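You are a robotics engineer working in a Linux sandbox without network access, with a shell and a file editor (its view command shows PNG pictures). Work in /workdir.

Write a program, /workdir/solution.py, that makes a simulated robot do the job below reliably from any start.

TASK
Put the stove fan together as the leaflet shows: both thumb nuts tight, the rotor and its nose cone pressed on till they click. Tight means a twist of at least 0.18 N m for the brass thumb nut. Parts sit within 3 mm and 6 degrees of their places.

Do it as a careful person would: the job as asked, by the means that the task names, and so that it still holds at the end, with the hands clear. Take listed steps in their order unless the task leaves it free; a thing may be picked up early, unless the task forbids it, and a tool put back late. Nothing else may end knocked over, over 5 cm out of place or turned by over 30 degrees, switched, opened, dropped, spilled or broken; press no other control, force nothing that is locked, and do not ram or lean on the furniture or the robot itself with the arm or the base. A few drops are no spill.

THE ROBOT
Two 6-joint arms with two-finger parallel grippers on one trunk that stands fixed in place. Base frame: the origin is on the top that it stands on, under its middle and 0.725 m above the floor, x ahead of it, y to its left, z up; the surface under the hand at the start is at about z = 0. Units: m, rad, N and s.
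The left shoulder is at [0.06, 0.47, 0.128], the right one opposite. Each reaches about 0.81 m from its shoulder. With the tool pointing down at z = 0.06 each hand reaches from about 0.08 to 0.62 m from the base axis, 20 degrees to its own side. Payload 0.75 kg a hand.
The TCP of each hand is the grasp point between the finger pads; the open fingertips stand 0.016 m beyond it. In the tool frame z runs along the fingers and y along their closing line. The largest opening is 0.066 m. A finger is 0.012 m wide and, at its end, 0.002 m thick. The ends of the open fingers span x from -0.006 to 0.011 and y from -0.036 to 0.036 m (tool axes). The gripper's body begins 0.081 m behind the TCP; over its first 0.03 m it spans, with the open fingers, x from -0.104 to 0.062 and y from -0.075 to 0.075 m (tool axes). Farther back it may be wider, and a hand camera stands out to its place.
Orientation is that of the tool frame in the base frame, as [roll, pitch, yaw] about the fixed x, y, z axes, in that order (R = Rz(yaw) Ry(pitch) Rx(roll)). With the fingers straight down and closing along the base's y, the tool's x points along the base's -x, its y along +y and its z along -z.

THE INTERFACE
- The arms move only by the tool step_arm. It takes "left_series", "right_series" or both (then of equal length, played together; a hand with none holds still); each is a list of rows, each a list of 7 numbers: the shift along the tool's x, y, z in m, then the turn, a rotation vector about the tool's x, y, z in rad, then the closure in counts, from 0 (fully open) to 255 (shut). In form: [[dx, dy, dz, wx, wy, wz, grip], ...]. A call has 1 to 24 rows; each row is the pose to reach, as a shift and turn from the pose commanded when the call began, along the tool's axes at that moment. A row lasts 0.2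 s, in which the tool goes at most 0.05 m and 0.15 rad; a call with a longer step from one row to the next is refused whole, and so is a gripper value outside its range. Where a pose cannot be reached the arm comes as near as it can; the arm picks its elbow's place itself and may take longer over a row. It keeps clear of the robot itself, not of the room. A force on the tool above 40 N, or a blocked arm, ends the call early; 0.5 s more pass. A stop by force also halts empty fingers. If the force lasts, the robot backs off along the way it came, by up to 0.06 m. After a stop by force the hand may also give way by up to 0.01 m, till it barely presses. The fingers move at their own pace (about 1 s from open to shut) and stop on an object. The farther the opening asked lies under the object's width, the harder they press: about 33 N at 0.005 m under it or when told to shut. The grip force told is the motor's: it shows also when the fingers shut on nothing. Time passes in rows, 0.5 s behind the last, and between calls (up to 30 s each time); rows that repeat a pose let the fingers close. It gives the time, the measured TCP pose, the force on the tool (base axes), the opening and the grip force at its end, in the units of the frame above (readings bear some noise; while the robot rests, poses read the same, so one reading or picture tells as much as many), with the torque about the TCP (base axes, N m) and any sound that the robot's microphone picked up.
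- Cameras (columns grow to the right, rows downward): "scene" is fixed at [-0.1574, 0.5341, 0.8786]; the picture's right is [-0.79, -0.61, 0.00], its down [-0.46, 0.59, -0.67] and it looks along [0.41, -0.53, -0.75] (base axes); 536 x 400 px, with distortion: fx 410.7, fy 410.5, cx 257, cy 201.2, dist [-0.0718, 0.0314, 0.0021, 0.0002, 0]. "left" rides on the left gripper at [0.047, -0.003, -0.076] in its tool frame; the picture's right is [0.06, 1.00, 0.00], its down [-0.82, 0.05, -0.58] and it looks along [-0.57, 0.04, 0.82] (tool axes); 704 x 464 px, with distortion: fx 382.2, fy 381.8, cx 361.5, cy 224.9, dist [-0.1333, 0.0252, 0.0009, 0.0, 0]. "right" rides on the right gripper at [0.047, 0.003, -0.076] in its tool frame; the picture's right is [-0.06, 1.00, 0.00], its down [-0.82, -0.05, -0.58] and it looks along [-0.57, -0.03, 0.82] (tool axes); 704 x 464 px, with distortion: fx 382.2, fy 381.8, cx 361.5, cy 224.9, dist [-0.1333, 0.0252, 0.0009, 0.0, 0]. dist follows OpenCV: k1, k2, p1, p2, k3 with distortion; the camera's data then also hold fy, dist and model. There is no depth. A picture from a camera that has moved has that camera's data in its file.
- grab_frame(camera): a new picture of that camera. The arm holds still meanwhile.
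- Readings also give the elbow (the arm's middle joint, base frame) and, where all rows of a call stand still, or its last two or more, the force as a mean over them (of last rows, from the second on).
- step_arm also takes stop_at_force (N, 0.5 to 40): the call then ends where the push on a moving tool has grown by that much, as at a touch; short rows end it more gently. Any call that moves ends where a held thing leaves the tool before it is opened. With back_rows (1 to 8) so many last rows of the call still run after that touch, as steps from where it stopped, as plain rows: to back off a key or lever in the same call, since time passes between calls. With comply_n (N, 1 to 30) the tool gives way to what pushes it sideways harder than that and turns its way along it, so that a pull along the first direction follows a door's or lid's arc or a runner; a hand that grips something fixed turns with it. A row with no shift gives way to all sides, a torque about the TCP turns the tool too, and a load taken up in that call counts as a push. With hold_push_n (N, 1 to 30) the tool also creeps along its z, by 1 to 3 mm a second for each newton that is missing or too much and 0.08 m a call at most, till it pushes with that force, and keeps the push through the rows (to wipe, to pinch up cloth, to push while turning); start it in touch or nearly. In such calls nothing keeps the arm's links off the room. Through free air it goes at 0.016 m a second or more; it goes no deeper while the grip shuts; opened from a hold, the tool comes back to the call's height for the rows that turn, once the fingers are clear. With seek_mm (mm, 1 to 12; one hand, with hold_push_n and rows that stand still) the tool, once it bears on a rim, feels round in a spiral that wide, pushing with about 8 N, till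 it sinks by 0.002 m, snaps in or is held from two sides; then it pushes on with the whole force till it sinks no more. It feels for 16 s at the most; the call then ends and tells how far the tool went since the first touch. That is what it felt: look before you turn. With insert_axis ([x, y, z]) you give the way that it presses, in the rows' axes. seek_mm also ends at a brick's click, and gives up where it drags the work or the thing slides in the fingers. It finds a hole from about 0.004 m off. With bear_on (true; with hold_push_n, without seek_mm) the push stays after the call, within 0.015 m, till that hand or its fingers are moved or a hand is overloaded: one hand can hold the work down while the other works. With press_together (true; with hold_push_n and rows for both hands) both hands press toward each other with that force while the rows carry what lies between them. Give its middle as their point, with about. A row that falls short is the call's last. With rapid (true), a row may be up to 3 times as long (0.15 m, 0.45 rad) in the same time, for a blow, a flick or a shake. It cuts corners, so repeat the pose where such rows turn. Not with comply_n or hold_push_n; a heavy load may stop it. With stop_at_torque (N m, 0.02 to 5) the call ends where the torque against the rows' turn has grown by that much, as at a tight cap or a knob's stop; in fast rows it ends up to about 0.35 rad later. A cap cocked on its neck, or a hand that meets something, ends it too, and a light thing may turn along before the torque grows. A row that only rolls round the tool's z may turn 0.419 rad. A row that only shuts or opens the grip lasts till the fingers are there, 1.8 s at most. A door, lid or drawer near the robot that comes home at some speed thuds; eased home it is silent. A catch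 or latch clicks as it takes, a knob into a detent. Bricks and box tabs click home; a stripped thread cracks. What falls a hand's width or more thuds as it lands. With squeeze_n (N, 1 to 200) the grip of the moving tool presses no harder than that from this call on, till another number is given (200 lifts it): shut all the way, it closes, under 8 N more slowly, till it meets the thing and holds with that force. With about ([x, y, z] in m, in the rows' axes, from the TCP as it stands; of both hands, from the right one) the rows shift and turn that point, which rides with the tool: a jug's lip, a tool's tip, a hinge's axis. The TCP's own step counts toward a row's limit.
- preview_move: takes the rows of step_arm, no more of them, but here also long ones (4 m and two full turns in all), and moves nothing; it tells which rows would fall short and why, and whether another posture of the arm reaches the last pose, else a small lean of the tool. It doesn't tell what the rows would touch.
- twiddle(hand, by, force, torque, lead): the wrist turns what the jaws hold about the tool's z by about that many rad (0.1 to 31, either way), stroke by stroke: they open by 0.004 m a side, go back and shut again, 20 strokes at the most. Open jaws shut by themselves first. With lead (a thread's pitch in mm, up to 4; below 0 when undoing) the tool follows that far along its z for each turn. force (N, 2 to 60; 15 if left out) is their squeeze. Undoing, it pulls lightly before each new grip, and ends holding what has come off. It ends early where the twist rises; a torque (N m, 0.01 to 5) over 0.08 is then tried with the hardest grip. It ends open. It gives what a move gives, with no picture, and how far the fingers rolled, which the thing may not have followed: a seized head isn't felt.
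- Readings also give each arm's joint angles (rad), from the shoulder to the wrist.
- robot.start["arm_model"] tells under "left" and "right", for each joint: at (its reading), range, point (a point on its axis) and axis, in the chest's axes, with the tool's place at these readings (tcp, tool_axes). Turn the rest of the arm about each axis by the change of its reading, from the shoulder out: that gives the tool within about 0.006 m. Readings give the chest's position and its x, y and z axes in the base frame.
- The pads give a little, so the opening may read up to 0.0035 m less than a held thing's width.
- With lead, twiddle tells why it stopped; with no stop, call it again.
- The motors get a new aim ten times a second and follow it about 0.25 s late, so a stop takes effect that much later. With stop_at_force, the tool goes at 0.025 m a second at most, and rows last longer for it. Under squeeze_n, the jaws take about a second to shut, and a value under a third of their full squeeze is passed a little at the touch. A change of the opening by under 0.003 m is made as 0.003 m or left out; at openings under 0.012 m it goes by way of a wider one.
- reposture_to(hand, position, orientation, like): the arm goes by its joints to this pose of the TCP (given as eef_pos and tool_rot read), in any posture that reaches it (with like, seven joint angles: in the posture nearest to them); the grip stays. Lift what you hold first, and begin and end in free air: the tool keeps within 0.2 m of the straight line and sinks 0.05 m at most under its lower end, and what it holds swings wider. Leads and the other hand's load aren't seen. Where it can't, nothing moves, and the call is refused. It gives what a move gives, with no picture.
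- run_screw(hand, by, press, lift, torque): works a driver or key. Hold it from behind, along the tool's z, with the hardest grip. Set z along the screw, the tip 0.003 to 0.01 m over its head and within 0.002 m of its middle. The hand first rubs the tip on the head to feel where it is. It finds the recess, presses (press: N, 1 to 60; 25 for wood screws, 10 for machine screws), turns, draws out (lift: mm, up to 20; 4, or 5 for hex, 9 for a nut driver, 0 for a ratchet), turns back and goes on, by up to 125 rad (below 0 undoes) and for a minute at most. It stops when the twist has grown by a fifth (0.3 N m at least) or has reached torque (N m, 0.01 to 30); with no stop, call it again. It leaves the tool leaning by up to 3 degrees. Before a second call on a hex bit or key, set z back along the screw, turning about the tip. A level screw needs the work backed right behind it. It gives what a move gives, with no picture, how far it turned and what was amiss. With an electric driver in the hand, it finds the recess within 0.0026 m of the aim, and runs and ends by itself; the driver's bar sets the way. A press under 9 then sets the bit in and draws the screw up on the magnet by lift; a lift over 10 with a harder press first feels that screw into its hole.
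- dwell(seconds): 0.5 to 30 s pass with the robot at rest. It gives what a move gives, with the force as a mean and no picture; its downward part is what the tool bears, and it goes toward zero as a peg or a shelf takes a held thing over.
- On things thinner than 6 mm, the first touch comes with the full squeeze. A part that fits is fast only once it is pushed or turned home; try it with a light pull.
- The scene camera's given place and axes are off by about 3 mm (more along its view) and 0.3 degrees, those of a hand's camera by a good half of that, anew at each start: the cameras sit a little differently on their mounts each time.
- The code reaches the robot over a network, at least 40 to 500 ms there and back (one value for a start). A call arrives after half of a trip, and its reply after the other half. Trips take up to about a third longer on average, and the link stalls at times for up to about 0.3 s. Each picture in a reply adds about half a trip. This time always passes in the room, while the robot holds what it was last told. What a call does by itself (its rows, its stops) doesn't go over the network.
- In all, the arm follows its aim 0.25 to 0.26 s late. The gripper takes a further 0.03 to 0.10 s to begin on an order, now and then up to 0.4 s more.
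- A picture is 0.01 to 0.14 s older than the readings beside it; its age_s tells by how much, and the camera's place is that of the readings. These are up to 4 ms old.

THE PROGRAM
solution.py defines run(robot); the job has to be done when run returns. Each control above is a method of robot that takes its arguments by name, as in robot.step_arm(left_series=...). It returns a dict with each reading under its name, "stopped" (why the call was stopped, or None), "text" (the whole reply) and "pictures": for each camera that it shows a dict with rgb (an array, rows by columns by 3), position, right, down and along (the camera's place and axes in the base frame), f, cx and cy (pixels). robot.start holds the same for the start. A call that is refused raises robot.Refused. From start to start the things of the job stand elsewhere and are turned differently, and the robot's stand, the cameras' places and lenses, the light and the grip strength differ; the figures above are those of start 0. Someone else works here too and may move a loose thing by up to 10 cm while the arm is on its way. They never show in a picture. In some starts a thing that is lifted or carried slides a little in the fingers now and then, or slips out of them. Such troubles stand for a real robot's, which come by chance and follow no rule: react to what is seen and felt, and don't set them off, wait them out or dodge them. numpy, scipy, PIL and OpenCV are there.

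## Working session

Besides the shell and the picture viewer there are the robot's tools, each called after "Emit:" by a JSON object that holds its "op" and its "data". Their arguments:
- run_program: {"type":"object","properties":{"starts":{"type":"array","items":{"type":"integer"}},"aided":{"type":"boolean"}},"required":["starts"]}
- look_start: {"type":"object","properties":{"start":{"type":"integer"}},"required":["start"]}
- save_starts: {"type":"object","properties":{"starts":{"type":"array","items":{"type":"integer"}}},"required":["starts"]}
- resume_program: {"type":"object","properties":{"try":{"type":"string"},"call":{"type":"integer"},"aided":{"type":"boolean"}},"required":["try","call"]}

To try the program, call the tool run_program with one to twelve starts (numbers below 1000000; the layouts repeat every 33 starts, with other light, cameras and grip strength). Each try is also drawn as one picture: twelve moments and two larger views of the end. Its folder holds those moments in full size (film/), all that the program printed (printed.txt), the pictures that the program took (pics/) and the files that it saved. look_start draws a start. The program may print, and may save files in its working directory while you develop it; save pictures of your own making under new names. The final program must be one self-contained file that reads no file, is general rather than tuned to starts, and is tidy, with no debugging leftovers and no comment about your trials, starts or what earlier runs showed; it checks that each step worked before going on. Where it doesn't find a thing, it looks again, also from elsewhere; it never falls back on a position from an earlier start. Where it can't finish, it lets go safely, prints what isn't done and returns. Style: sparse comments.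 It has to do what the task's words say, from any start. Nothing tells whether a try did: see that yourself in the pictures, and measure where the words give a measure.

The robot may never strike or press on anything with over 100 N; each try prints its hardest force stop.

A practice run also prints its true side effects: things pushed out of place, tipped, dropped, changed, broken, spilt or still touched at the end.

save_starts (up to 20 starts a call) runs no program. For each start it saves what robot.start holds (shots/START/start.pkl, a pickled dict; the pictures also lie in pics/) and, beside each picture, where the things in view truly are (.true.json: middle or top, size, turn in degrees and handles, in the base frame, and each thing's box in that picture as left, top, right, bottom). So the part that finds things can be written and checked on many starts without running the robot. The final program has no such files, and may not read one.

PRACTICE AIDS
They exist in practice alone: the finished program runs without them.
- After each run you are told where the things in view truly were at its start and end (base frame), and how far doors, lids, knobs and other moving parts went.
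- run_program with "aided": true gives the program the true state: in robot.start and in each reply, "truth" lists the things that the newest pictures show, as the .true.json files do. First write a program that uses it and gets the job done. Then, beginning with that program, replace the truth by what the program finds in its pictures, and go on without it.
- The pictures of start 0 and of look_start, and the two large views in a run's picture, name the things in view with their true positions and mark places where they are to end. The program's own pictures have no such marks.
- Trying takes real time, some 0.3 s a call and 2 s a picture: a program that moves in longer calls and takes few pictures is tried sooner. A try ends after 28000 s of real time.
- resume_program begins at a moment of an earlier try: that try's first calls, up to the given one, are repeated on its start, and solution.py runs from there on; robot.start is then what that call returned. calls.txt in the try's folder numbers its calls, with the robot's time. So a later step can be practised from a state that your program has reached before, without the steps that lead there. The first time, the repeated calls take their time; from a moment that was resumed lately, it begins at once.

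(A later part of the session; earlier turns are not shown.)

```bash
cd /workdir/src; cat d_arm.py
```

```text
# ---------------------------------------------------------------- arms

CHAIN = ((2, (0, 0, 0)), (1, (0, 0, 0)), (1, (0.0595, 0, 0.3)), (2, (0, 0, 0.3)), (1, (0, 0, 0)), (2, (0, 0, 0.1997)))
LOWEST = np.array([-2.9, -1.7, 0.4, -2.9, -1.75, -2.93])
HIGHEST = np.array([2.9, 1.15, 3.0, 2.9, 2.12, 2.93])
SOFT = np.array([0, 3.0, 1.7, 3.0, 3.3, 0]) * 1e-3  # rad per N m of gravity
DROOP = np.array([0, 2.0, 0.5, 0, 0, 0]) * 1e-3
STICK = np.array([2, 7, 7, 3, 4, 2]) * 1e-3  # half the friction band
STICK_LOAD = np.array([0, 1.7, 0, 0, 0, 0]) * 1e-3
GAINS = np.array([135, 220, 340, 42, 115, 10.4])  # N m per rad
SHOULDER, WRIST = np.eye(6)[[1, 5]]
OPEN = 0.066
PADS = np.array([0, 0, 0.01])
ARM_ERRORS = np.r_[15, 15, 20, 40, 40, 50,  # joint offsets
                   6, 6, 5, 6, 6, 1,  # base
                   1.3, 1.3, 1.5, 3, 3, 3,  # camera
                   0.1, 1.5, 2, 3, 5, 0.1,  # sag under gravity
                   [0.5] * 6] * 1e-3  # encoder rounding


def links(q):
    """The frame behind each joint, from the shoulder."""
    T, frames = np.eye(4), []
    for j, (axis, offset) in enumerate(CHAIN):
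        T = T @ pose(about(axis, q[..., j]), offset)
        frames.append(T)
    return frames


def screws(frames):
    axes = np.array([T[:3, axis] for T, (axis, _) in zip(frames, CHAIN)])
    return np.c_[np.cross([T[:3, 3] for T in frames], axes), axes].T


def gravity(q, load=0.0):
    """Each joint's torque from the weight that it carries."""
    frames = links(q)
    S, torque = screws(frames), np.zeros(6)
    for link, at, mass in ((1, (0.03, 0, 0.15), 0.8), (2, (0, 0, 0.15), 0.7), (4, (0, 0, 0.1), 0.2),
                           (5, (-0.01, 0, -0.1), 0.7), (5, (0, 0, 0.01), load)):
        weight = -9.81 * mass * UP
        torque[:link + 1] += (np.r_[weight, np.cross(apply(frames[link], np.array(at)), weight)] @ S)[:link + 1]
    return torque


def postures(T):
    """The joint angles, elbow up, that put the tool at T (from the shoulder)."""
    upper, bend = np.hypot(0.3, 0.0595), np.arctan2(0.0595, 0.3)
    wrist = T[:3, 3] - 0.1997 * T[:3, 2]
    c = (wrist @ wrist - upper ** 2 - 0.09) / (0.6 * upper)
    if abs(c) >= 1:
        return []
    e, swing = np.arccos(c), np.arctan2(wrist[1], wrist[0])
    lean = np.arctan2(norm(wrist[:2]), wrist[2]) - np.arctan2(0.3 * np.sin(e), upper + 0.3 * c)
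    M = (about(2, swing) @ about(1, lean + e)).T @ T[:3, :3]
    a, b, c = np.arctan2(M[1, 2], M[0, 2]), tilt(M), np.arctan2(M[2, 1], -M[2, 0])
    return [np.array([swing, lean - bend, e + bend, *hand]) for hand in ((a, b, c), (wrap(a + PI), -b, wrap(c + PI)))]


def hand_spheres(width):
    """Spheres (x, y, z, radius) that cover the gripper, in the tool frame."""
    balls = [(x, y, -103, 22) for x in (-15, 15) for y in (-54, -18, 18, 54)]
    balls += [(x, y, z, 22) for x in (-82, -50, 41) for y in (-10, 10) for z in (-103, -135)]
    balls += [(0, 0, z, 42) for z in (-135, -170, -205)]
    for side in (-1, 1):
        for z, half, thick in ((13, 4, 2.5), (6, 5, 3), (-2, 6, 4), (-12, 8, 5.5), (-24, 10, 7.5), (-40, 13, 10), (-62, 18, 14)):
            balls += [(2 + s * half, side * (width / MM / 2 + thick), z, thick) for s in (-1, 0, 1)]
    return np.array(balls) * MM


@cache
def finger_shape(width):
    """Both fingers, this many mm apart, in the tool frame."""
    return Shape([np.vstack([box(-4, 8, s * width / 2, s * (width / 2 + 3), 15, 16),
                             box(-32, 32, s * width / 2, s * (width / 2 + 28), -60, -59)]) for s in (-1, 1)], step=500)


class Arm:
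    """One arm. Joint angles have the right arm's signs; poses are true poses as far as they are known."""

    trim, clicked, swaying = np.zeros(6), False, False

    def __init__(self, robot, name, belief):
        start = robot.start
        self.robot, self.name = robot, name
        self.side = 1 if name == 'left' else -1
        self.signs = np.array([-self.side, 1, 1, -self.side, 1, -self.side])
        self.shoulder = shift(*np.add(start['arm_model'][name]['point'][1], start['chest position']))
        self.error = np.zeros(len(ARM_ERRORS))
        self.error[19:21] = 1e-3
        self.rows = belief.add(self, ARM_ERRORS)
        self.grip, self.load, self.held_width = 0, 0.0, 0.0
        self.held = self.hold = self.origin = self.command = self.mount = None
        self.read(start)

    def correct(self, change):
        self.error = self.error + change

    def read(self, reply):
        self.reply = reply
        self.width = reply[self.name + '_width']
        q = np.delete(reply[self.name + '_joint angles'], 2) * self.signs
        frames = [self.shoulder @ T for T in links(q)]
        S, at = screws(frames), frames[5][:3, 3]
        J = S[:3] + np.cross(S[3:].T, at).T
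        self.q = q + J.T @ np.linalg.solve(J @ J.T + 0.05 * np.eye(3), reply[self.name + '_eef_pos'] - at)

    def base(self):
        return self.shoulder @ twist(self.error[6:12])

    def bias(self, q):
        return self.error[:6] + self.error[18:24] * gravity(q, self.load) + self.error[24:]

    def tool(self, q=None):
        q = self.q if q is None else q
        return self.base() @ links(q + self.bias(q))[5]

    def lens(self):
        return self.mount @ twist(self.error[12:18])

    def eye(self):
        return self.tool() @ self.lens()

    def eye_jacobian(self):
        """How the camera moves in the base frame with each of the arm's errors."""
        S = screws([self.base() @ T for T in links(self.q + self.bias(self.q))])
        return np.hstack([S, adjoint(self.base()), adjoint(self.eye()), S * gravity(self.q, self.load), S])

    def reach(self, T, near=None):
        """Joint angles for the tool pose T, or None."""
        found = [q - self.bias(q) for q in postures(inv(self.base()) @ T)]
        found = [q for q in found if (q > LOWEST).all() and (q < HIGHEST).all()]
        if near is None:
            return min((q for q in found if abs(q[3]) < 1.9), key=lambda q: abs(q[3]), default=None)
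        return min((q for q in found if abs(q - near).max() < 1.5), key=lambda q: norm(q - near), default=None)

    def joints(self, T):
        q = self.reach(T, self.q)
        if q is None:
            raise Failed(f'the {self.name} arm cannot reach its goal')
        return q

    def spheres(self, q, width=None):
        """Centres (for one posture or many) and radii of spheres that cover the arm and what it holds."""
        frames = links(q + self.error[:6])
        hand = hand_spheres(self.width if width is None else width)
        if self.held:
            hand = np.vstack([hand, np.pad(apply(self.hold, self.held.shape.P[::7]), ((0, 0), (0, 1)))])
        forearm = np.linspace(0, 0.3, 7)[:, None] * UP
        centres = np.concatenate([apply(frames[2], forearm), apply(frames[5], hand[:, :3])], -2)
        return apply(self.base(), centres), np.r_[np.full(7, 0.04), hand[:, 3]]

    def aim(self, q, way):
        """The command at which the joints come to rest at q after moving this way (0: held still)."""
        torque = gravity(q, self.load)
        return q - DROOP - SOFT * torque + way * (STICK + STICK_LOAD * abs(torque))

    def jump(self, q):
        """Goes by the joints, through free air."""
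        command = self.aim(q, np.sign(q - self.q) * (abs(q - self.q) > 0.01))
        T = self.shoulder @ links(command)[5]
        try:
            reply = self.robot.reposture_to(hand=self.name, position=T[:3, 3].tolist(),
                                            orientation=Rotation.from_matrix(T[:3, :3]).as_euler('xyz').tolist(),
                                            like=np.insert(command * self.signs, 2, 0).tolist())
        except self.robot.Refused:
            if self.command is None:
                self.command = self.q
            return self.send([command])
        self.finish(reply, command)
        self.swaying = True

    def listen(self, reply):
        self.clicked |= any('snap' in line or 'click' in line for line in reply['text'].splitlines() if 'heard' in line)
        return reply

    def finish(self, reply, command, may_stop=False):
        self.read(self.listen(reply))
        self.command, self.swaying = None if reply['stopped'] else command, False
        DBG('lag', self)
        if self.held and self.width < self.held_width - 0.005:
            thing, self.held, self.load = self.held, None, 0.0
            thing.T = self.tool() @ self.hold
            raise Lost(thing, 'slipped out of the fingers')
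        if reply['stopped'] and not may_stop:
            raise Failed(f"the {self.name} arm was stopped: {reply['stopped']}")

    def series(self, commands):
        back = inv(links(self.command)[5])
        return {self.name + '_series': [[*untwist(back @ links(c)[5]).tolist(), self.grip] for c in commands]}

    def send(self, commands):
        """Plays joint commands, one a row, with rows added where a step is long."""
        if self.command is None:
            self.jump(self.q)
        path = []
        for before, after in zip([self.command] + commands, commands):
            step = abs(after - before)
            n = int(max(step.sum() / 0.14, step @ [0.75, 0.8, 0.5, 0.2, 0.2, 0] / 0.045)) + 1
            path += list(np.linspace(before, after, n + 1)[1:])
        for k in range(0, len(path), 24):
            self.finish(self.robot.step_arm(**self.series(path[k:k + 24])), path[k:k + 24][-1])

    def follow(self, path, relax=True):
        """Moves through joint angles, leaning each command against its joint's friction."""
        path = np.array([self.q] + list(path))
        moving = np.ptp(path, axis=0) > 0.003
        ways = np.sign(np.diff(path, axis=0)) * moving
        commands = [self.aim(self.q, 0.7 * ways[0])] + [self.aim(q, way) for q, way in zip(path[1:], ways)]
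        self.send(commands + [commands[-1]] + [self.aim(path[-1], 0.5 * ways[-1])] * relax)

    def glide(self, q):
        """Goes by the joints, gently."""
        self.follow(np.linspace(self.q, q, 2 + int(abs((q - self.q) / [1, 1, 1, 2, 2, 3]).max() / 0.04))[1:])

    def line(self, goal, step=0.008, start=None):
        """Moves the tool along a straight line."""
        start = self.tool() if start is None else start
        span = untwist(inv(start) @ goal)
        n = int(max(norm(span[:3]), 0.1 * norm(span[3:])) / step) + 1
        self.follow([self.joints(between(start, goal, (k + 1) / n)) for k in range(n)])

    def roll(self, angle, step=0.4, **options):
        """Turns the wrist alone. Returns whether it was stopped."""
        n = int(abs(angle) / step) + 1
        rows = [[0, 0, 0, 0, 0, angle * min(k + 1, n) / n, self.grip] for k in range(n + 1)]
        self.finish(self.robot.step_arm(**{self.name + '_series': rows}, **options), self.command + angle * WRIST, bool(options))
        return bool(self.reply['stopped'])

    def pressing(self, force, torque=(0, 0, 0), q=None):
        """The command with which the tool bears on something with this force and torque."""
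        q = self.q if q is None else q
        give = np.r_[force, torque] @ self.point_jacobian(q, PADS) / GAINS
        return self.aim(q, np.clip(give / STICK, -0.5, 0.5)) + give

    def relax(self):
        self.send([self.aim(self.q, 0)] * 2)

    def ease(self):
        """Takes the shoulder's push off, without moving."""
        self.send([np.where(SHOULDER, np.minimum(self.aim(self.q, 0.7 * SHOULDER), self.still()), self.still())] * 2)

    def point_jacobian(self, q, point):
        """How a point of the tool moves and the tool turns with each joint."""
        frames = [self.base() @ T for T in links(q + self.bias(q))]
        S = screws(frames)
        return np.vstack([S[:3] + np.cross(S[3:].T, apply(frames[5], point)).T, S[3:]])

    def hover(self, goal, point, rise):
        """The posture from which the shoulder alone lowers a point of the tool by `rise` to its goal."""
        q = self.joints(goal)
        return q + SHOULDER * rise / self.point_jacobian(q, point)[2, 1]

    def still(self):
        return self.aim(self.q, 0) if self.command is None else self.command

    def nudge(self, target, which):
        """Backs the chosen joints off and lands them anew, always from the same side."""
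        way, goal = np.array([1, -1, -1, 1, 1, 1]), target - self.trim
        rows = ([self.aim(goal - way * 0.016, -way)] * 2
                + [self.aim(goal - way * back, way) for back in (0.012, 0.008, 0.004, 0, 0)] + [self.aim(goal, 0)])
        self.send([np.where(which, row, self.still()) for row in rows])
        self.trim = self.trim + 0.4 * which * np.clip(self.q - target, -0.01, 0.01)

    def settle(self, goal, point, within, lean=0.02, least=0.002, level=False):
        """Brings a point of the tool in line with its goal, at least `least` short of it.

        The rest of the way is down by the shoulder alone, or along the fingers if the hand is level."""
        ideal = self.joints(goal)
        J = self.point_jacobian(ideal, point)
        if level:
            J = np.kron(np.eye(2), goal[:3, :3].T) @ J
            short, retreat = -J[2], -np.linalg.inv(J)[:, 2]
        else:
            short, retreat = J[2], SHOULDER / J[2, 1]
            J = J - np.outer(J[:, 1], J[2]) / J[2, 1]
        for within in within + np.linspace(0, 0.03, 25) ** 2:
            off = self.q - ideal
            miss = J @ off
            DBG('settle', miss, off, short @ off)
            if norm(miss[:2]) < within and norm(miss[3:5]) < lean and abs(miss[5]) < 15 * within + level and short @ off > least:
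                return
            change = -np.linalg.solve(J[[0, 1, 5], 3:], miss[[0, 1, 5]])
            target = self.q + np.r_[0, 0, 0, change]
            which = abs(target - self.q) > np.array([1, 1, 1, 2.5, 2.5, 10]) * within
            if short @ off < least:
                target, which = ideal + (least + 0.004) * retreat, retreat != 0
            elif not which.any() or norm((miss + J[:, 3:] @ change)[3:5]) > lean:
                target, which = ideal, abs(off) > np.array([0.002, 0.005 if level else 9, 0.005, 0.003, 0.003, 0.01])
            self.nudge(target, which)

    def lower(self, height, point, push, free=0.0):
        """Lowers a point of the tool by the shoulder alone. Past the free way it pushes with about `push` N. Returns what is left."""
        lever = -self.point_jacobian(self.q, point)[2, 1]
        give = 0.005 + push * lever / GAINS[1]
        command = np.where(SHOULDER, self.aim(self.q, SHOULDER), self.still())
        for _ in range(30):
            left = apply(self.tool(), point)[2] - height
            excess = command[1] - self.aim(self.q, SHOULDER)[1]
            DBG('lower', left, excess)
            if left < 0.001 or excess > give:
                break
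            step, free = max(min(left / lever, give + 0.003 - excess + free / lever), 0.002), 0
            before, command = command, command + step * SHOULDER
            self.send(list(np.linspace(before, command, 2 + int(step / 0.005))[1:]) + [command])
        return left

    def descend(self, goal, rise, within, push):
        """Brings the open fingers down to their goal. Returns how far they stayed above it."""
        for _ in range(3):
            self.line(self.tool(self.hover(goal, PADS, rise)))
            self.settle(goal, PADS, within, 0.025)
            left = self.lower(apply(goal, PADS)[2], PADS, push, rise)
            if left > -0.0018:
                break
        return left

    def set_fingers(self, width):
        self.grip = int(round(255 * np.clip(1 - width / OPEN, 0, 1)))
        self.send([self.still()] * 3)

    def photograph(self, belief):
        if self.swaying:
            self.finish(self.robot.dwell(seconds=0.5), self.command)
        picture = self.listen(self.robot.grab_frame(camera=self.name))['pictures'][self.name]
        axes = Rotation.from_matrix(np.c_[picture['right'], picture['down'], picture['along']]).as_matrix()
        camera = inv(self.shoulder) @ pose(axes, picture['position'])
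        if self.mount is None:
            self.mount = inv(links(self.q)[5]) @ camera
        for _ in range(2):
            frames = links(self.q)
            S = adjoint(inv(frames[5])) @ screws(frames)
            miss = untwist(inv(frames[5]) @ camera @ inv(self.mount))
            self.q = self.q + np.linalg.solve(S.T @ S + 1e-3 * np.eye(6), S.T @ miss)
        view = View(picture)
        view.arm, view.q = self, self.q
        view.mask_fingers(inv(self.lens()), self.width)
        self.recall(view, belief)
        return view

    def recall(self, view, belief):
        """Takes the arm as standing where it took this picture."""
        self.q = view.q
        self.error = np.r_[self.error[:24], np.zeros(6)]
        belief.reset(self.rows[24:], ARM_ERRORS[24:])


# ---------------------------------------------------------------- what is known

class Belief:
    """The joint covariance of the arms' errors and the things' poses."""

    def __init__(self):
        self.P, self.members = np.zeros((0, 0)), []

    def add(self, member, sigma):
        rows = len(self.P) + np.arange(len(sigma))
        self.P = np.pad(self.P, (0, len(sigma)))
        self.members.append(member)
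        self.reset(rows, sigma)
        return rows

    def reset(self, rows, sigma):
        self.P[rows, :] = self.P[:, rows] = 0
        self.loosen(rows, sigma)

    def loosen(self, rows, sigma):
        self.P[rows, rows] += np.square(sigma)

    def save(self):
        return self.P.copy(), [(member, {k: v for k, v in vars(member).items() if k in ('T', 'error')}) for member in self.members]

    def restore(self, saved):
        self.P, self.members = saved[0].copy(), [member for member, _ in saved[1]]
        for member, state in saved[1]:
            vars(member).update(state)

    def tie(self, thing, parent, sigma):
        """The thing's place now follows from its parent's, within sigma."""
        self.derive(thing, adjoint(inv(thing.T) @ parent.T), parent.rows, sigma)

    def leave(self, thing, arm, sigma):
        """The thing now stands on the table where this arm has left it, within sigma."""
        A = (adjoint(inv(thing.T)) @ arm.eye_jacobian()) * np.array([1, 1, 0, 0, 0, 1])[:, None]
        self.derive(thing, A, arm.rows, sigma)

    def derive(self, thing, A, rows, sigma):
        self.P[thing.rows] = A @ self.P[rows]
        self.P[:, thing.rows] = self.P[:, rows] @ A.T
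        self.loosen(thing.rows, sigma)

    def shake(self, things, sigma):
        """These things may have moved together, by a twist of the first."""
        G = np.zeros((len(self.P), 6))
        for thing in things:
            G[thing.rows] = adjoint(inv(thing.T) @ things[0].T) * sigma
        self.P += G @ G.T

    def expect(self, arm, thing):
        """The thing's pose before the camera, its Jacobian and its covariance."""
        H = np.zeros((6, len(self.P)))
        H[:, arm.rows] = -adjoint(inv(thing.T)) @ arm.eye_jacobian()
        H[:, thing.rows] = np.eye(6)
        return inv(arm.eye()) @ thing.T, H, H @ self.P @ H.T + np.diag(thing.roughness ** 2)

    def level(self, thing):
        """The thing is known to stand flat on the table."""
        H = np.eye(len(self.P))[thing.rows]
        spread, info = H @ self.P @ H.T + 1e-10 * np.eye(6), np.diag([0, 0, 1e8, 1e6, 1e6, 0])
        flat = shift(z=-thing.T[2, 3]) @ upright(thing.T)
        self.update(H, spread, np.linalg.solve(info + np.linalg.inv(spread), info @ untwist(inv(thing.T) @ flat)), info)

    def update(self, H, spread, offset, info):
        gain = self.P @ H.T
        change = gain @ np.linalg.solve(spread, offset)
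        self.P -= gain @ info @ np.linalg.inv(np.eye(6) + spread @ info) @ gain.T
        self.P = (self.P + self.P.T) / 2
        for member in self.members:
            member.correct(change[member.rows])


class Thing:
    place = None  # where on the fan it is fitted
    run_down, twist = False, 0.0  # of a nut
    clicked = False

    def __init__(self, kind, T, sigma, belief):
        self.kind, self.shape, self.T = kind, SHAPES[kind], T
        self.rows = belief.add(self, sigma)
        self.roughness = np.repeat([0.15, 1.5], 3) * (0.02 if kind == 'leaflet' else 0.001)
        self.present, self.mounted = True, False

    def correct(self, change):
        self.T = self.T @ twist(change)
```

```bash
cd /workdir/src; cat f_hands.py
```

```text
# ---------------------------------------------------------------- moving and handling

# Lookouts of an arm: distance and bearing from its shoulder, pitch and roll of the hand, height.
LOOKOUTS = [(0.32, 0.15, 0.2, 0.6, 0.28), (0.38, 0.55, 0.2, -0.5, 0.28), (0.45, 0.7, 0.05, 0.0, 0.28),
            (0.42, 0.8, 0.0, 1.6, 0.28), (0.42, 1.0, -0.15, -0.6, 0.28), (0.38, 1.3, 0.1, 0.4, 0.28),
            (0.22, 1.25, 0.0, -0.2, 0.28), (0.22, 0.65, 0.2, 0.3, 0.28), (0.26, 0.65, 0.0, 1.7, 0.28),
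            (0.2, 0.0, 0.1, 0.2, 0.28)]
FINGERTIP = 0.015
# kind: height of the fingertips on it, its width there, turns of the hand (None: any), mass, room for the fingers on the fan
GRASPS = {'stand': (0.096, 0.0358, (0, PI), 0.5, 0), 'tile': (-0.0025, 0.04, (PI / 2, -PI / 2), 0.02, 0.012),
          'sink': (0.010, 0.04, (0, PI), 0.15, 0.016), 'motor': (0.016, 0.028, (PI / 2, -PI / 2), 0.05, 0.007),
          'strap': (0.008, 0.0357, (PI / 2, -PI / 2), 0.02, 0.006), 'spacer': (0.004, 0.015, None, 0.01, 0.014),
          'nut': (0.0075, 0.0255, None, 0.03, 0.014), 'rotor': (0.013, 0.024, np.arange(3) * 2 * PI / 3, 0.03, 0.02),
          'cone': (0.002, 0.022, None, 0.01, 0.02)}


class Hands(Scene):
    """Collision-free moves, looks, picking up and setting down."""

    surveyed = False

    def clearance(self, arm, path, width=None, ignore=(), extra=(), table=True):
        """The smallest gap round the arm at each posture."""
        centres, radii = arm.spheres(np.array(path), width)
        gaps = centres[..., 2] - radii if table else np.ones(centres.shape[:-1])
        for shape, T in [(t.shape, t.T) for t in self.things if t not in ignore] + [(FIXTURES, np.eye(4)), *extra]:
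            local = apply(inv(T), centres)
            near = norm(local - shape.middle) < shape.size + radii + 0.04
            if near.any():
                gaps[near] = np.minimum(gaps[near], shape.distance(local[near]) - np.broadcast_to(radii, near.shape)[near])
        return gaps.min(-1)

    def apart(self, arm, path, postures=None):
        """The gap, at each posture of the path, to the other arm as it stands or in any of the given postures."""
        other = self.other(arm)
        (a, ra), (b, rb) = arm.spheres(np.array(path)), other.spheres(np.array(postures or [other.q]))
        gaps = cdist(a.reshape(-1, 3), b.reshape(-1, 3)) - np.tile(rb, len(b))
        return (gaps.min(1).reshape(len(a), -1) - ra).min(1)

    def passable(self, arm, stops, margin):
        path = np.vstack([np.linspace(a, b, 2 + int(abs((b - a) / [1, 1, 1, 2, 2, 4]).max() / 0.025))
                          for a, b in zip(stops, stops[1:])])
        gaps = np.minimum(self.clearance(arm, path), self.apart(arm, path))
        gone = np.r_[0, np.cumsum(norm(np.diff(links(path)[5][:, :3, 3], axis=0)))]
        need = np.minimum(margin, np.minimum(gaps[0] + 0.15 * gone, gaps[-1] + 0.15 * (gone[-1] - gone)) - 0.002)
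        return (gaps >= need).all()

    def route(self, arm, goal):
        """Postures that lead to the goal through free air."""
        for attempt in range(420):
            stops = []
            for s in ([], [0.5], [0, 1], [0], [1], [0, 0.5, 1])[attempt % 6]:
                near = arm.q + s * (goal - arm.q)
                T = arm.tool(near) @ shift(z=-self.chance.uniform(0, min(0.0005 * attempt, 0.08)))
                inward = unit((arm.shoulder[:3, 3] - T[:3, 3]) * [1, 1, 0])
                T[2, 3] = max(T[2, 3], min(0.12 + 0.01 * attempt, 0.32) * self.chance.uniform(0.75 * (attempt < 60), 1))
                T[:3, 3] += inward * self.chance.uniform(0, min(0.004 * attempt, 0.2) * (1 if s == 0.5 else 0.5))
                stops.append(arm.reach(T, near))
            if all(q is not None for q in stops):
                if self.passable(arm, [arm.q, *stops, goal], np.interp(attempt, [180, 420], [0.025, 0.008])):
                    return stops + [goal]
        raise Failed(f'no free way for the {arm.name} arm')

    def travel(self, arm, goal):
        if goal is None:
            raise Failed(f'the {arm.name} arm cannot reach its goal')
        if self.apart(arm, [goal])[0] < 0.02:
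            self.take_over(arm)
        for q in self.route(arm, goal):
            if arm.held and arm.held.kind == 'stand':
                arm.glide(q)
            else:
                arm.jump(q)

    def lookout(self, arm, distance, bearing, pitch, roll, height):
        T = arm.shoulder @ turn(2, -arm.side * bearing) @ shift(distance, 0, height - arm.shoulder[2, 3])
        return arm.reach(T @ turn(1, pitch) @ turn(2, -arm.side * roll) @ pose(DOWN))

    def park(self, arm):
        home = self.lookout(arm, *LOOKOUTS[-1])
        if abs(arm.q - home).max() > 0.1:
            self.travel(arm, home)

    def take_over(self, arm):
        """Clears the other arm out of this one's way."""
        self.park(self.other(arm))

    def look(self, arm, *first):
        """Takes a picture and learns from it. Returns the given things' scores."""
        self.belief.loosen(arm.rows[:6], np.full(6, 2e-4))
        self.view = arm.photograph(self.belief)
        if arm.held:
            self.measure_hold(arm, 0.5)
        return self.study(self.view, *first)

    def confirm(self, arm, *things):
        """Makes sure by a picture that things are where they are thought to be."""
        for _ in range(2):
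            scores = self.look(arm, *things)
            if min(scores) > 0.33:
                return
            missing = things[np.argmax(np.less_equal(scores, 0.33))]
            self.belief.shake(self.fan if missing is self.stand else [missing], ON_TABLE * [0.15, 0.15, 0, 0, 0, 0.4])
        raise Lost(missing, 'is not where it was')

    def holds(self, thing, leans=(0,)):
        """Poses in the hand at which the thing may be gripped."""
        tip, _, turns, *_ = GRASPS[thing.kind]
        tip = max(tip, -thing.T[2, 3])
        for lean in leans:
            for a in (np.arange(12) * PI / 6 if turns is None or (lean and thing.kind == 'rotor') else turns):
                grip = shift(z=tip + 0.005 + 0.006 * abs(lean)) @ turn(2, a) @ pose(DOWN) @ turn(1, lean)
                yield inv(grip @ shift(0 if thing.kind == 'nut' else -0.0015, 0, 0.005 - FINGERTIP))

    def above(self, arm, T, rise):
        """A posture over the tool pose T, drawn in toward the shoulder if need be."""
        inward = unit((arm.shoulder[:3, 3] - T[:3, 3]) * [1, 1, 0])
        near = arm.reach(T)
        for pull in (0, 0.15, 0.3, 0.45) if near is not None else ():
            q = arm.reach(shift(*rise * (UP + pull * inward)) @ T, near)
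            if q is not None and q[2] > 0.6:
                return q

    def access(self, arm, thing, T, hold, extra=()):
        """How awkward it is to grip the thing at T this way (None: impossible), and the opening for it."""
        tool, on_fan = upright(T) @ inv(hold), T[2, 3] > 0.1
        low, high = arm.reach(tool), self.above(arm, tool, 0.07)
        if high is None or low[2] < 0.55 or max(abs(low[5]), abs(high[5])) > 2.85:
            return None, 0
        own = [t for t in self.things if t is thing or (t.kind == 'rest' and thing.kind == 'tile')]
        for spare in GRASPS[thing.kind][4:] if on_fan else (0.03, 0.016):
            opening = min(GRASPS[thing.kind][1] + spare, OPEN)
            gap = self.clearance(arm, np.linspace(low, high, 5), opening, own + (self.fan if on_fan else []), extra, table=False).min()
            if gap > 0.008:
                return 0.1 * abs(low[5]) + 0.5 / low[2] + 0.02 / min(gap, 0.04) + 4 * (PI - tilt(tool)), opening
        return None, 0

    def options(self, thing, T=None, arms=None, leans=(0,), extra=()):
        """The ways to pick a thing up: awkwardness, arm, pose in the hand."""
        found = [(self.access(arm, thing, thing.T if T is None else T, hold, extra)[0], arm, hold)
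                 for arm in arms or self.arms for hold in self.holds(thing, leans)]
        return sorted((o for o in found if o[0] is not None), key=lambda o: o[0])

    def pick(self, arm, thing, hold):
        _, width, turns, mass, _ = GRASPS[thing.kind]
        opening = self.access(arm, thing, thing.T, hold)[1]

        def goal():
            return upright(thing.T) @ inv(hold)

        self.take_over(arm)
        arm.set_fingers(OPEN)
        self.belief.loosen(thing.rows, ON_TABLE * [0.03, 0.03, 0, 0, 0, 0.1 * (turns is not None)])
        self.travel(arm, self.above(arm, goal(), 0.07))
        self.confirm(arm, thing)
        arm.line(arm.tool(self.above(arm, goal(), 0.045)))
        self.confirm(arm, thing)
        arm.set_fingers(opening or OPEN)
        if arm.descend(goal(), 0.007, 0.0012, 7) > 0.0025:
            raise Lost(thing, 'cannot be reached by the fingers')
        off = untwist(inv(arm.tool()) @ thing.T @ inv(hold))
        arm.set_fingers(0)
        DBG('grip', thing.kind, arm.width, off)
        if abs(arm.width - width + 0.001) > 0.004:
            raise Lost(thing, 'is not between the fingers')
        arm.held, arm.hold, thing.present = thing, twist(off * [1, 0, 1, 0, 1, 0]) @ hold, False
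        arm.held_width, arm.origin = arm.width, thing.T
        self.check_hold(arm, 0.3)
        arm.load = mass
        arm.line(shift(z=0.02) @ arm.tool(), 0.004)

    def hoist(self, arm, rise=0.055):
        q = self.above(arm, arm.tool(), rise)
        if q is not None:
            arm.line(arm.tool(q))

    def check_hold(self, arm, doubt=1.0):
        self.view = arm.photograph(self.belief)
        self.measure_hold(arm, doubt)

    def measure_hold(self, arm, doubt):
        """Finds in the latest picture how the thing sits in the fingers."""
        view, shape = self.view, arm.held.shape
        A = adjoint(inv(arm.hold) @ shift(z=0.01))
        sigma = np.array([2 * doubt + 0.3, 0.7, 2 * doubt + 0.3, 8, 80 * doubt, 8]) * 1e-3
        spread = A @ np.diag(sigma ** 2) @ A.T
        T = inv(arm.lens()) @ arm.hold
        found, score = view.locate(shape, T, spread, 4 + 20 * doubt)
        DBG('hold', self, view, arm, found, score)
        P, uv, normals, weight, _ = view.outline(shape, T)
        moved = np.sqrt(weight @ ((view.project(apply(found, P)) - uv) * normals).sum(1) ** 2 / (weight.sum() + 1e-9))
        if score > 0.25 and (moved > 1 or doubt < 0.5):
            arm.hold = arm.lens() @ found

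    def post_witness(self, arm, target, postures):
        """Brings the other hand's camera to see a point of the fan from the side, clear of these postures of the arm."""
        witness = self.other(arm)
        for gap, pitch, swing, roll, distance in product((0.03, 0.015), (0.1, 0.25, 0.4, 0.6), (0.3, 0, 0.6, -0.3, 0.9),
                                                         (0, 0.8, -0.8, 1.5, -1.5), (0.17, 0.2, 0.24)):
            T = pose(about(2, -witness.side * (PI / 2 - swing)) @ about(1, PI / 2 + pitch) @ about(2, PI + roll))
            T[:3, 3] = target - apply(T @ witness.lens(), distance * np.array([0, -0.3, 0.95]))
            q = witness.reach(T)
            if q is not None and self.clearance(witness, [q])[0] > 0.025 and self.apart(witness, [q], postures)[0] > gap:
                DBG('witness', gap, pitch, swing, roll, distance)
                witness.set_fingers(OPEN)
                self.travel(witness, q)
                return self.confirm(witness, self.stand)
        raise Failed('there is no place to watch the fan from')

    def cross_check(self, arm):
        """Looks with both cameras and takes the held part to be where their lines of sight meet."""
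        witness, shape = self.other(arm), arm.held.shape
        self.look(arm, self.stand)
        self.look(witness, self.stand)
        part = arm.tool() @ arm.hold
        T, spread = inv(witness.eye()) @ part, np.diag([1.5, 1.5, 1.5, 12, 12, 12]) ** 2 * 1e-6
        found, score = self.view.locate(shape, T, spread, 9, self.blockers(witness, shape, T, [arm.held]))
        own, seen = apply(part, shape.middle), apply(witness.eye() @ found, shape.middle)
        A, B = (np.eye(3) - np.outer(ray, ray) for ray in unit(np.array([own - arm.eye()[:3, 3], seen - witness.eye()[:3, 3]])))
        change = np.linalg.solve(A + B, B @ (seen - own))
        DBG('cross', self, self.view, arm, found, score, change)
        if score > 0.35:
            arm.hold = inv(arm.tool()) @ shift(*change) @ part

    def release(self, arm, spare, rise):
        """Lets go and lifts the hand straight off."""
        thing = arm.held
        thing.T, thing.present = arm.tool() @ arm.hold, True
        arm.held, arm.load = None, 0.0
        arm.ease()
        arm.set_fingers(min(GRASPS[thing.kind][1] + spare, OPEN))
        arm.line(shift(z=0.025) @ arm.tool(), 0.004)
        self.hoist(arm, rise - 0.025)
        arm.set_fingers(OPEN)

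    def set_down(self, arm, T):
        """Stands the held thing down at T."""
        thing = arm.held
        low = self.above(arm, T @ inv(arm.hold), 0.02)
        if low is not None and abs(low - arm.q).max() < 2 and self.passable(arm, [arm.q, low], 0.011):
            arm.glide(low)
        else:
            self.hoist(arm)
            self.travel(arm, self.above(arm, T @ inv(arm.hold), 0.075))
        self.check_hold(arm)
        arm.line(shift(z=0.008) @ T @ inv(arm.hold))
        arm.lower(T[2, 3] - 0.004, arm.hold[:3, 3], 5)
        self.release(arm, 0.025, 0.07)
        thing.T = upright(thing.T)
        thing.T[2, 3] = T[2, 3]
        self.belief.leave(thing, arm, ON_TABLE * [0.1, 0.1, 1, 1, 1, 0.3 if GRASPS[thing.kind][2] is not None else 0.01])
        self.confirm(arm, thing)

    def withdraw(self, arm):
        """Draws the hand straight back from whatever it is at."""
        if not arm.held:
            arm.set_fingers(min(arm.width + 0.012, OPEN))
        for _ in range(4):
            if self.clearance(arm, [arm.q])[0] < 0.025:
                arm.line(arm.tool() @ shift(z=-0.025), 0.004)
        if not arm.held:
            arm.set_fingers(OPEN)

    def survey(self):
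        """Looks over the whole table, each time from other places, for the things that are missing."""
        views = []
        for arm in self.arms:
            self.park(arm)
        for arm in self.arms:
            for spot in LOOKOUTS if not arm.held else ():
                jitter = self.chance.uniform(-1, 1, 5) * [0.03, 0.12, 0.08, 0.4, 0.02] * self.surveyed
                q = self.lookout(arm, *spot + jitter)
                if q is not None and self.clearance(arm, [q])[0] > 0.02:
                    self.travel(arm, q)
                    views.append(arm.photograph(self.belief))
        DBG('survey', views)
        self.surveyed = True
        for kind in self.missing():
            self.find(kind, views)
        if self.missing():
            raise Failed(f'the {self.missing()[0]} is nowhere to be seen')

    def free_spots(self, thing, arm, hold):
        """Poses on the table, nearest first, at which this hand could set the thing down."""
        others = [(t.shape, t.T) for t in self.things if t is not thing] + [(FIXTURES, np.eye(4))]
        spots = np.array(list(product(np.arange(0.1, 0.47, 0.03), np.arange(-0.42, 0.43, 0.03),
                                      (0,) if GRASPS[thing.kind][2] is None else (0, 0.6, -0.6, 1.2, -1.2))))
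        cost = norm(spots[:, :2] - thing.T[:2, 3]) + 0.05 * abs(spots[:, 2]) + self.chance.uniform(0, 0.03, len(spots))
        for *spot, roll in spots[np.argsort(cost)]:
            swing = np.subtract(*[np.arctan2(*(p - arm.shoulder[:2, 3])[::-1]) for p in (spot, thing.T[:2, 3])])
            T = pose(about(2, swing + roll + yaw(thing.T)), (*spot, 0))
            outline = apply(T, thing.shape.P[::5])
            if all(s.distance(apply(inv(P), outline)).min() > 0.035 for s, P in others) and self.access(arm, thing, T, hold)[0]:
                yield T

    def shift_aside(self, thing, suits):
        """Sets a thing down at the nearest free place that suits."""
        for _, arm, hold in (self.options(thing) or self.options(thing, leans=(0.25, -0.25, 0.45, -0.45)))[:6]:
            for T in self.free_spots(thing, arm, hold):
                if suits(T):
                    self.pick(arm, thing, hold)
                    return self.set_down(arm, T)
        raise Failed(f'no way to move the {thing.kind}')

    def put_back(self, arm):
        self.check_hold(arm)
        T = arm.origin if arm.origin[2, 3] < 0.02 else next(self.free_spots(arm.held, arm, arm.hold), None)
        if T is None:
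            raise Failed(f'no place to set the {arm.held.kind} down')
        self.set_down(arm, T)
```

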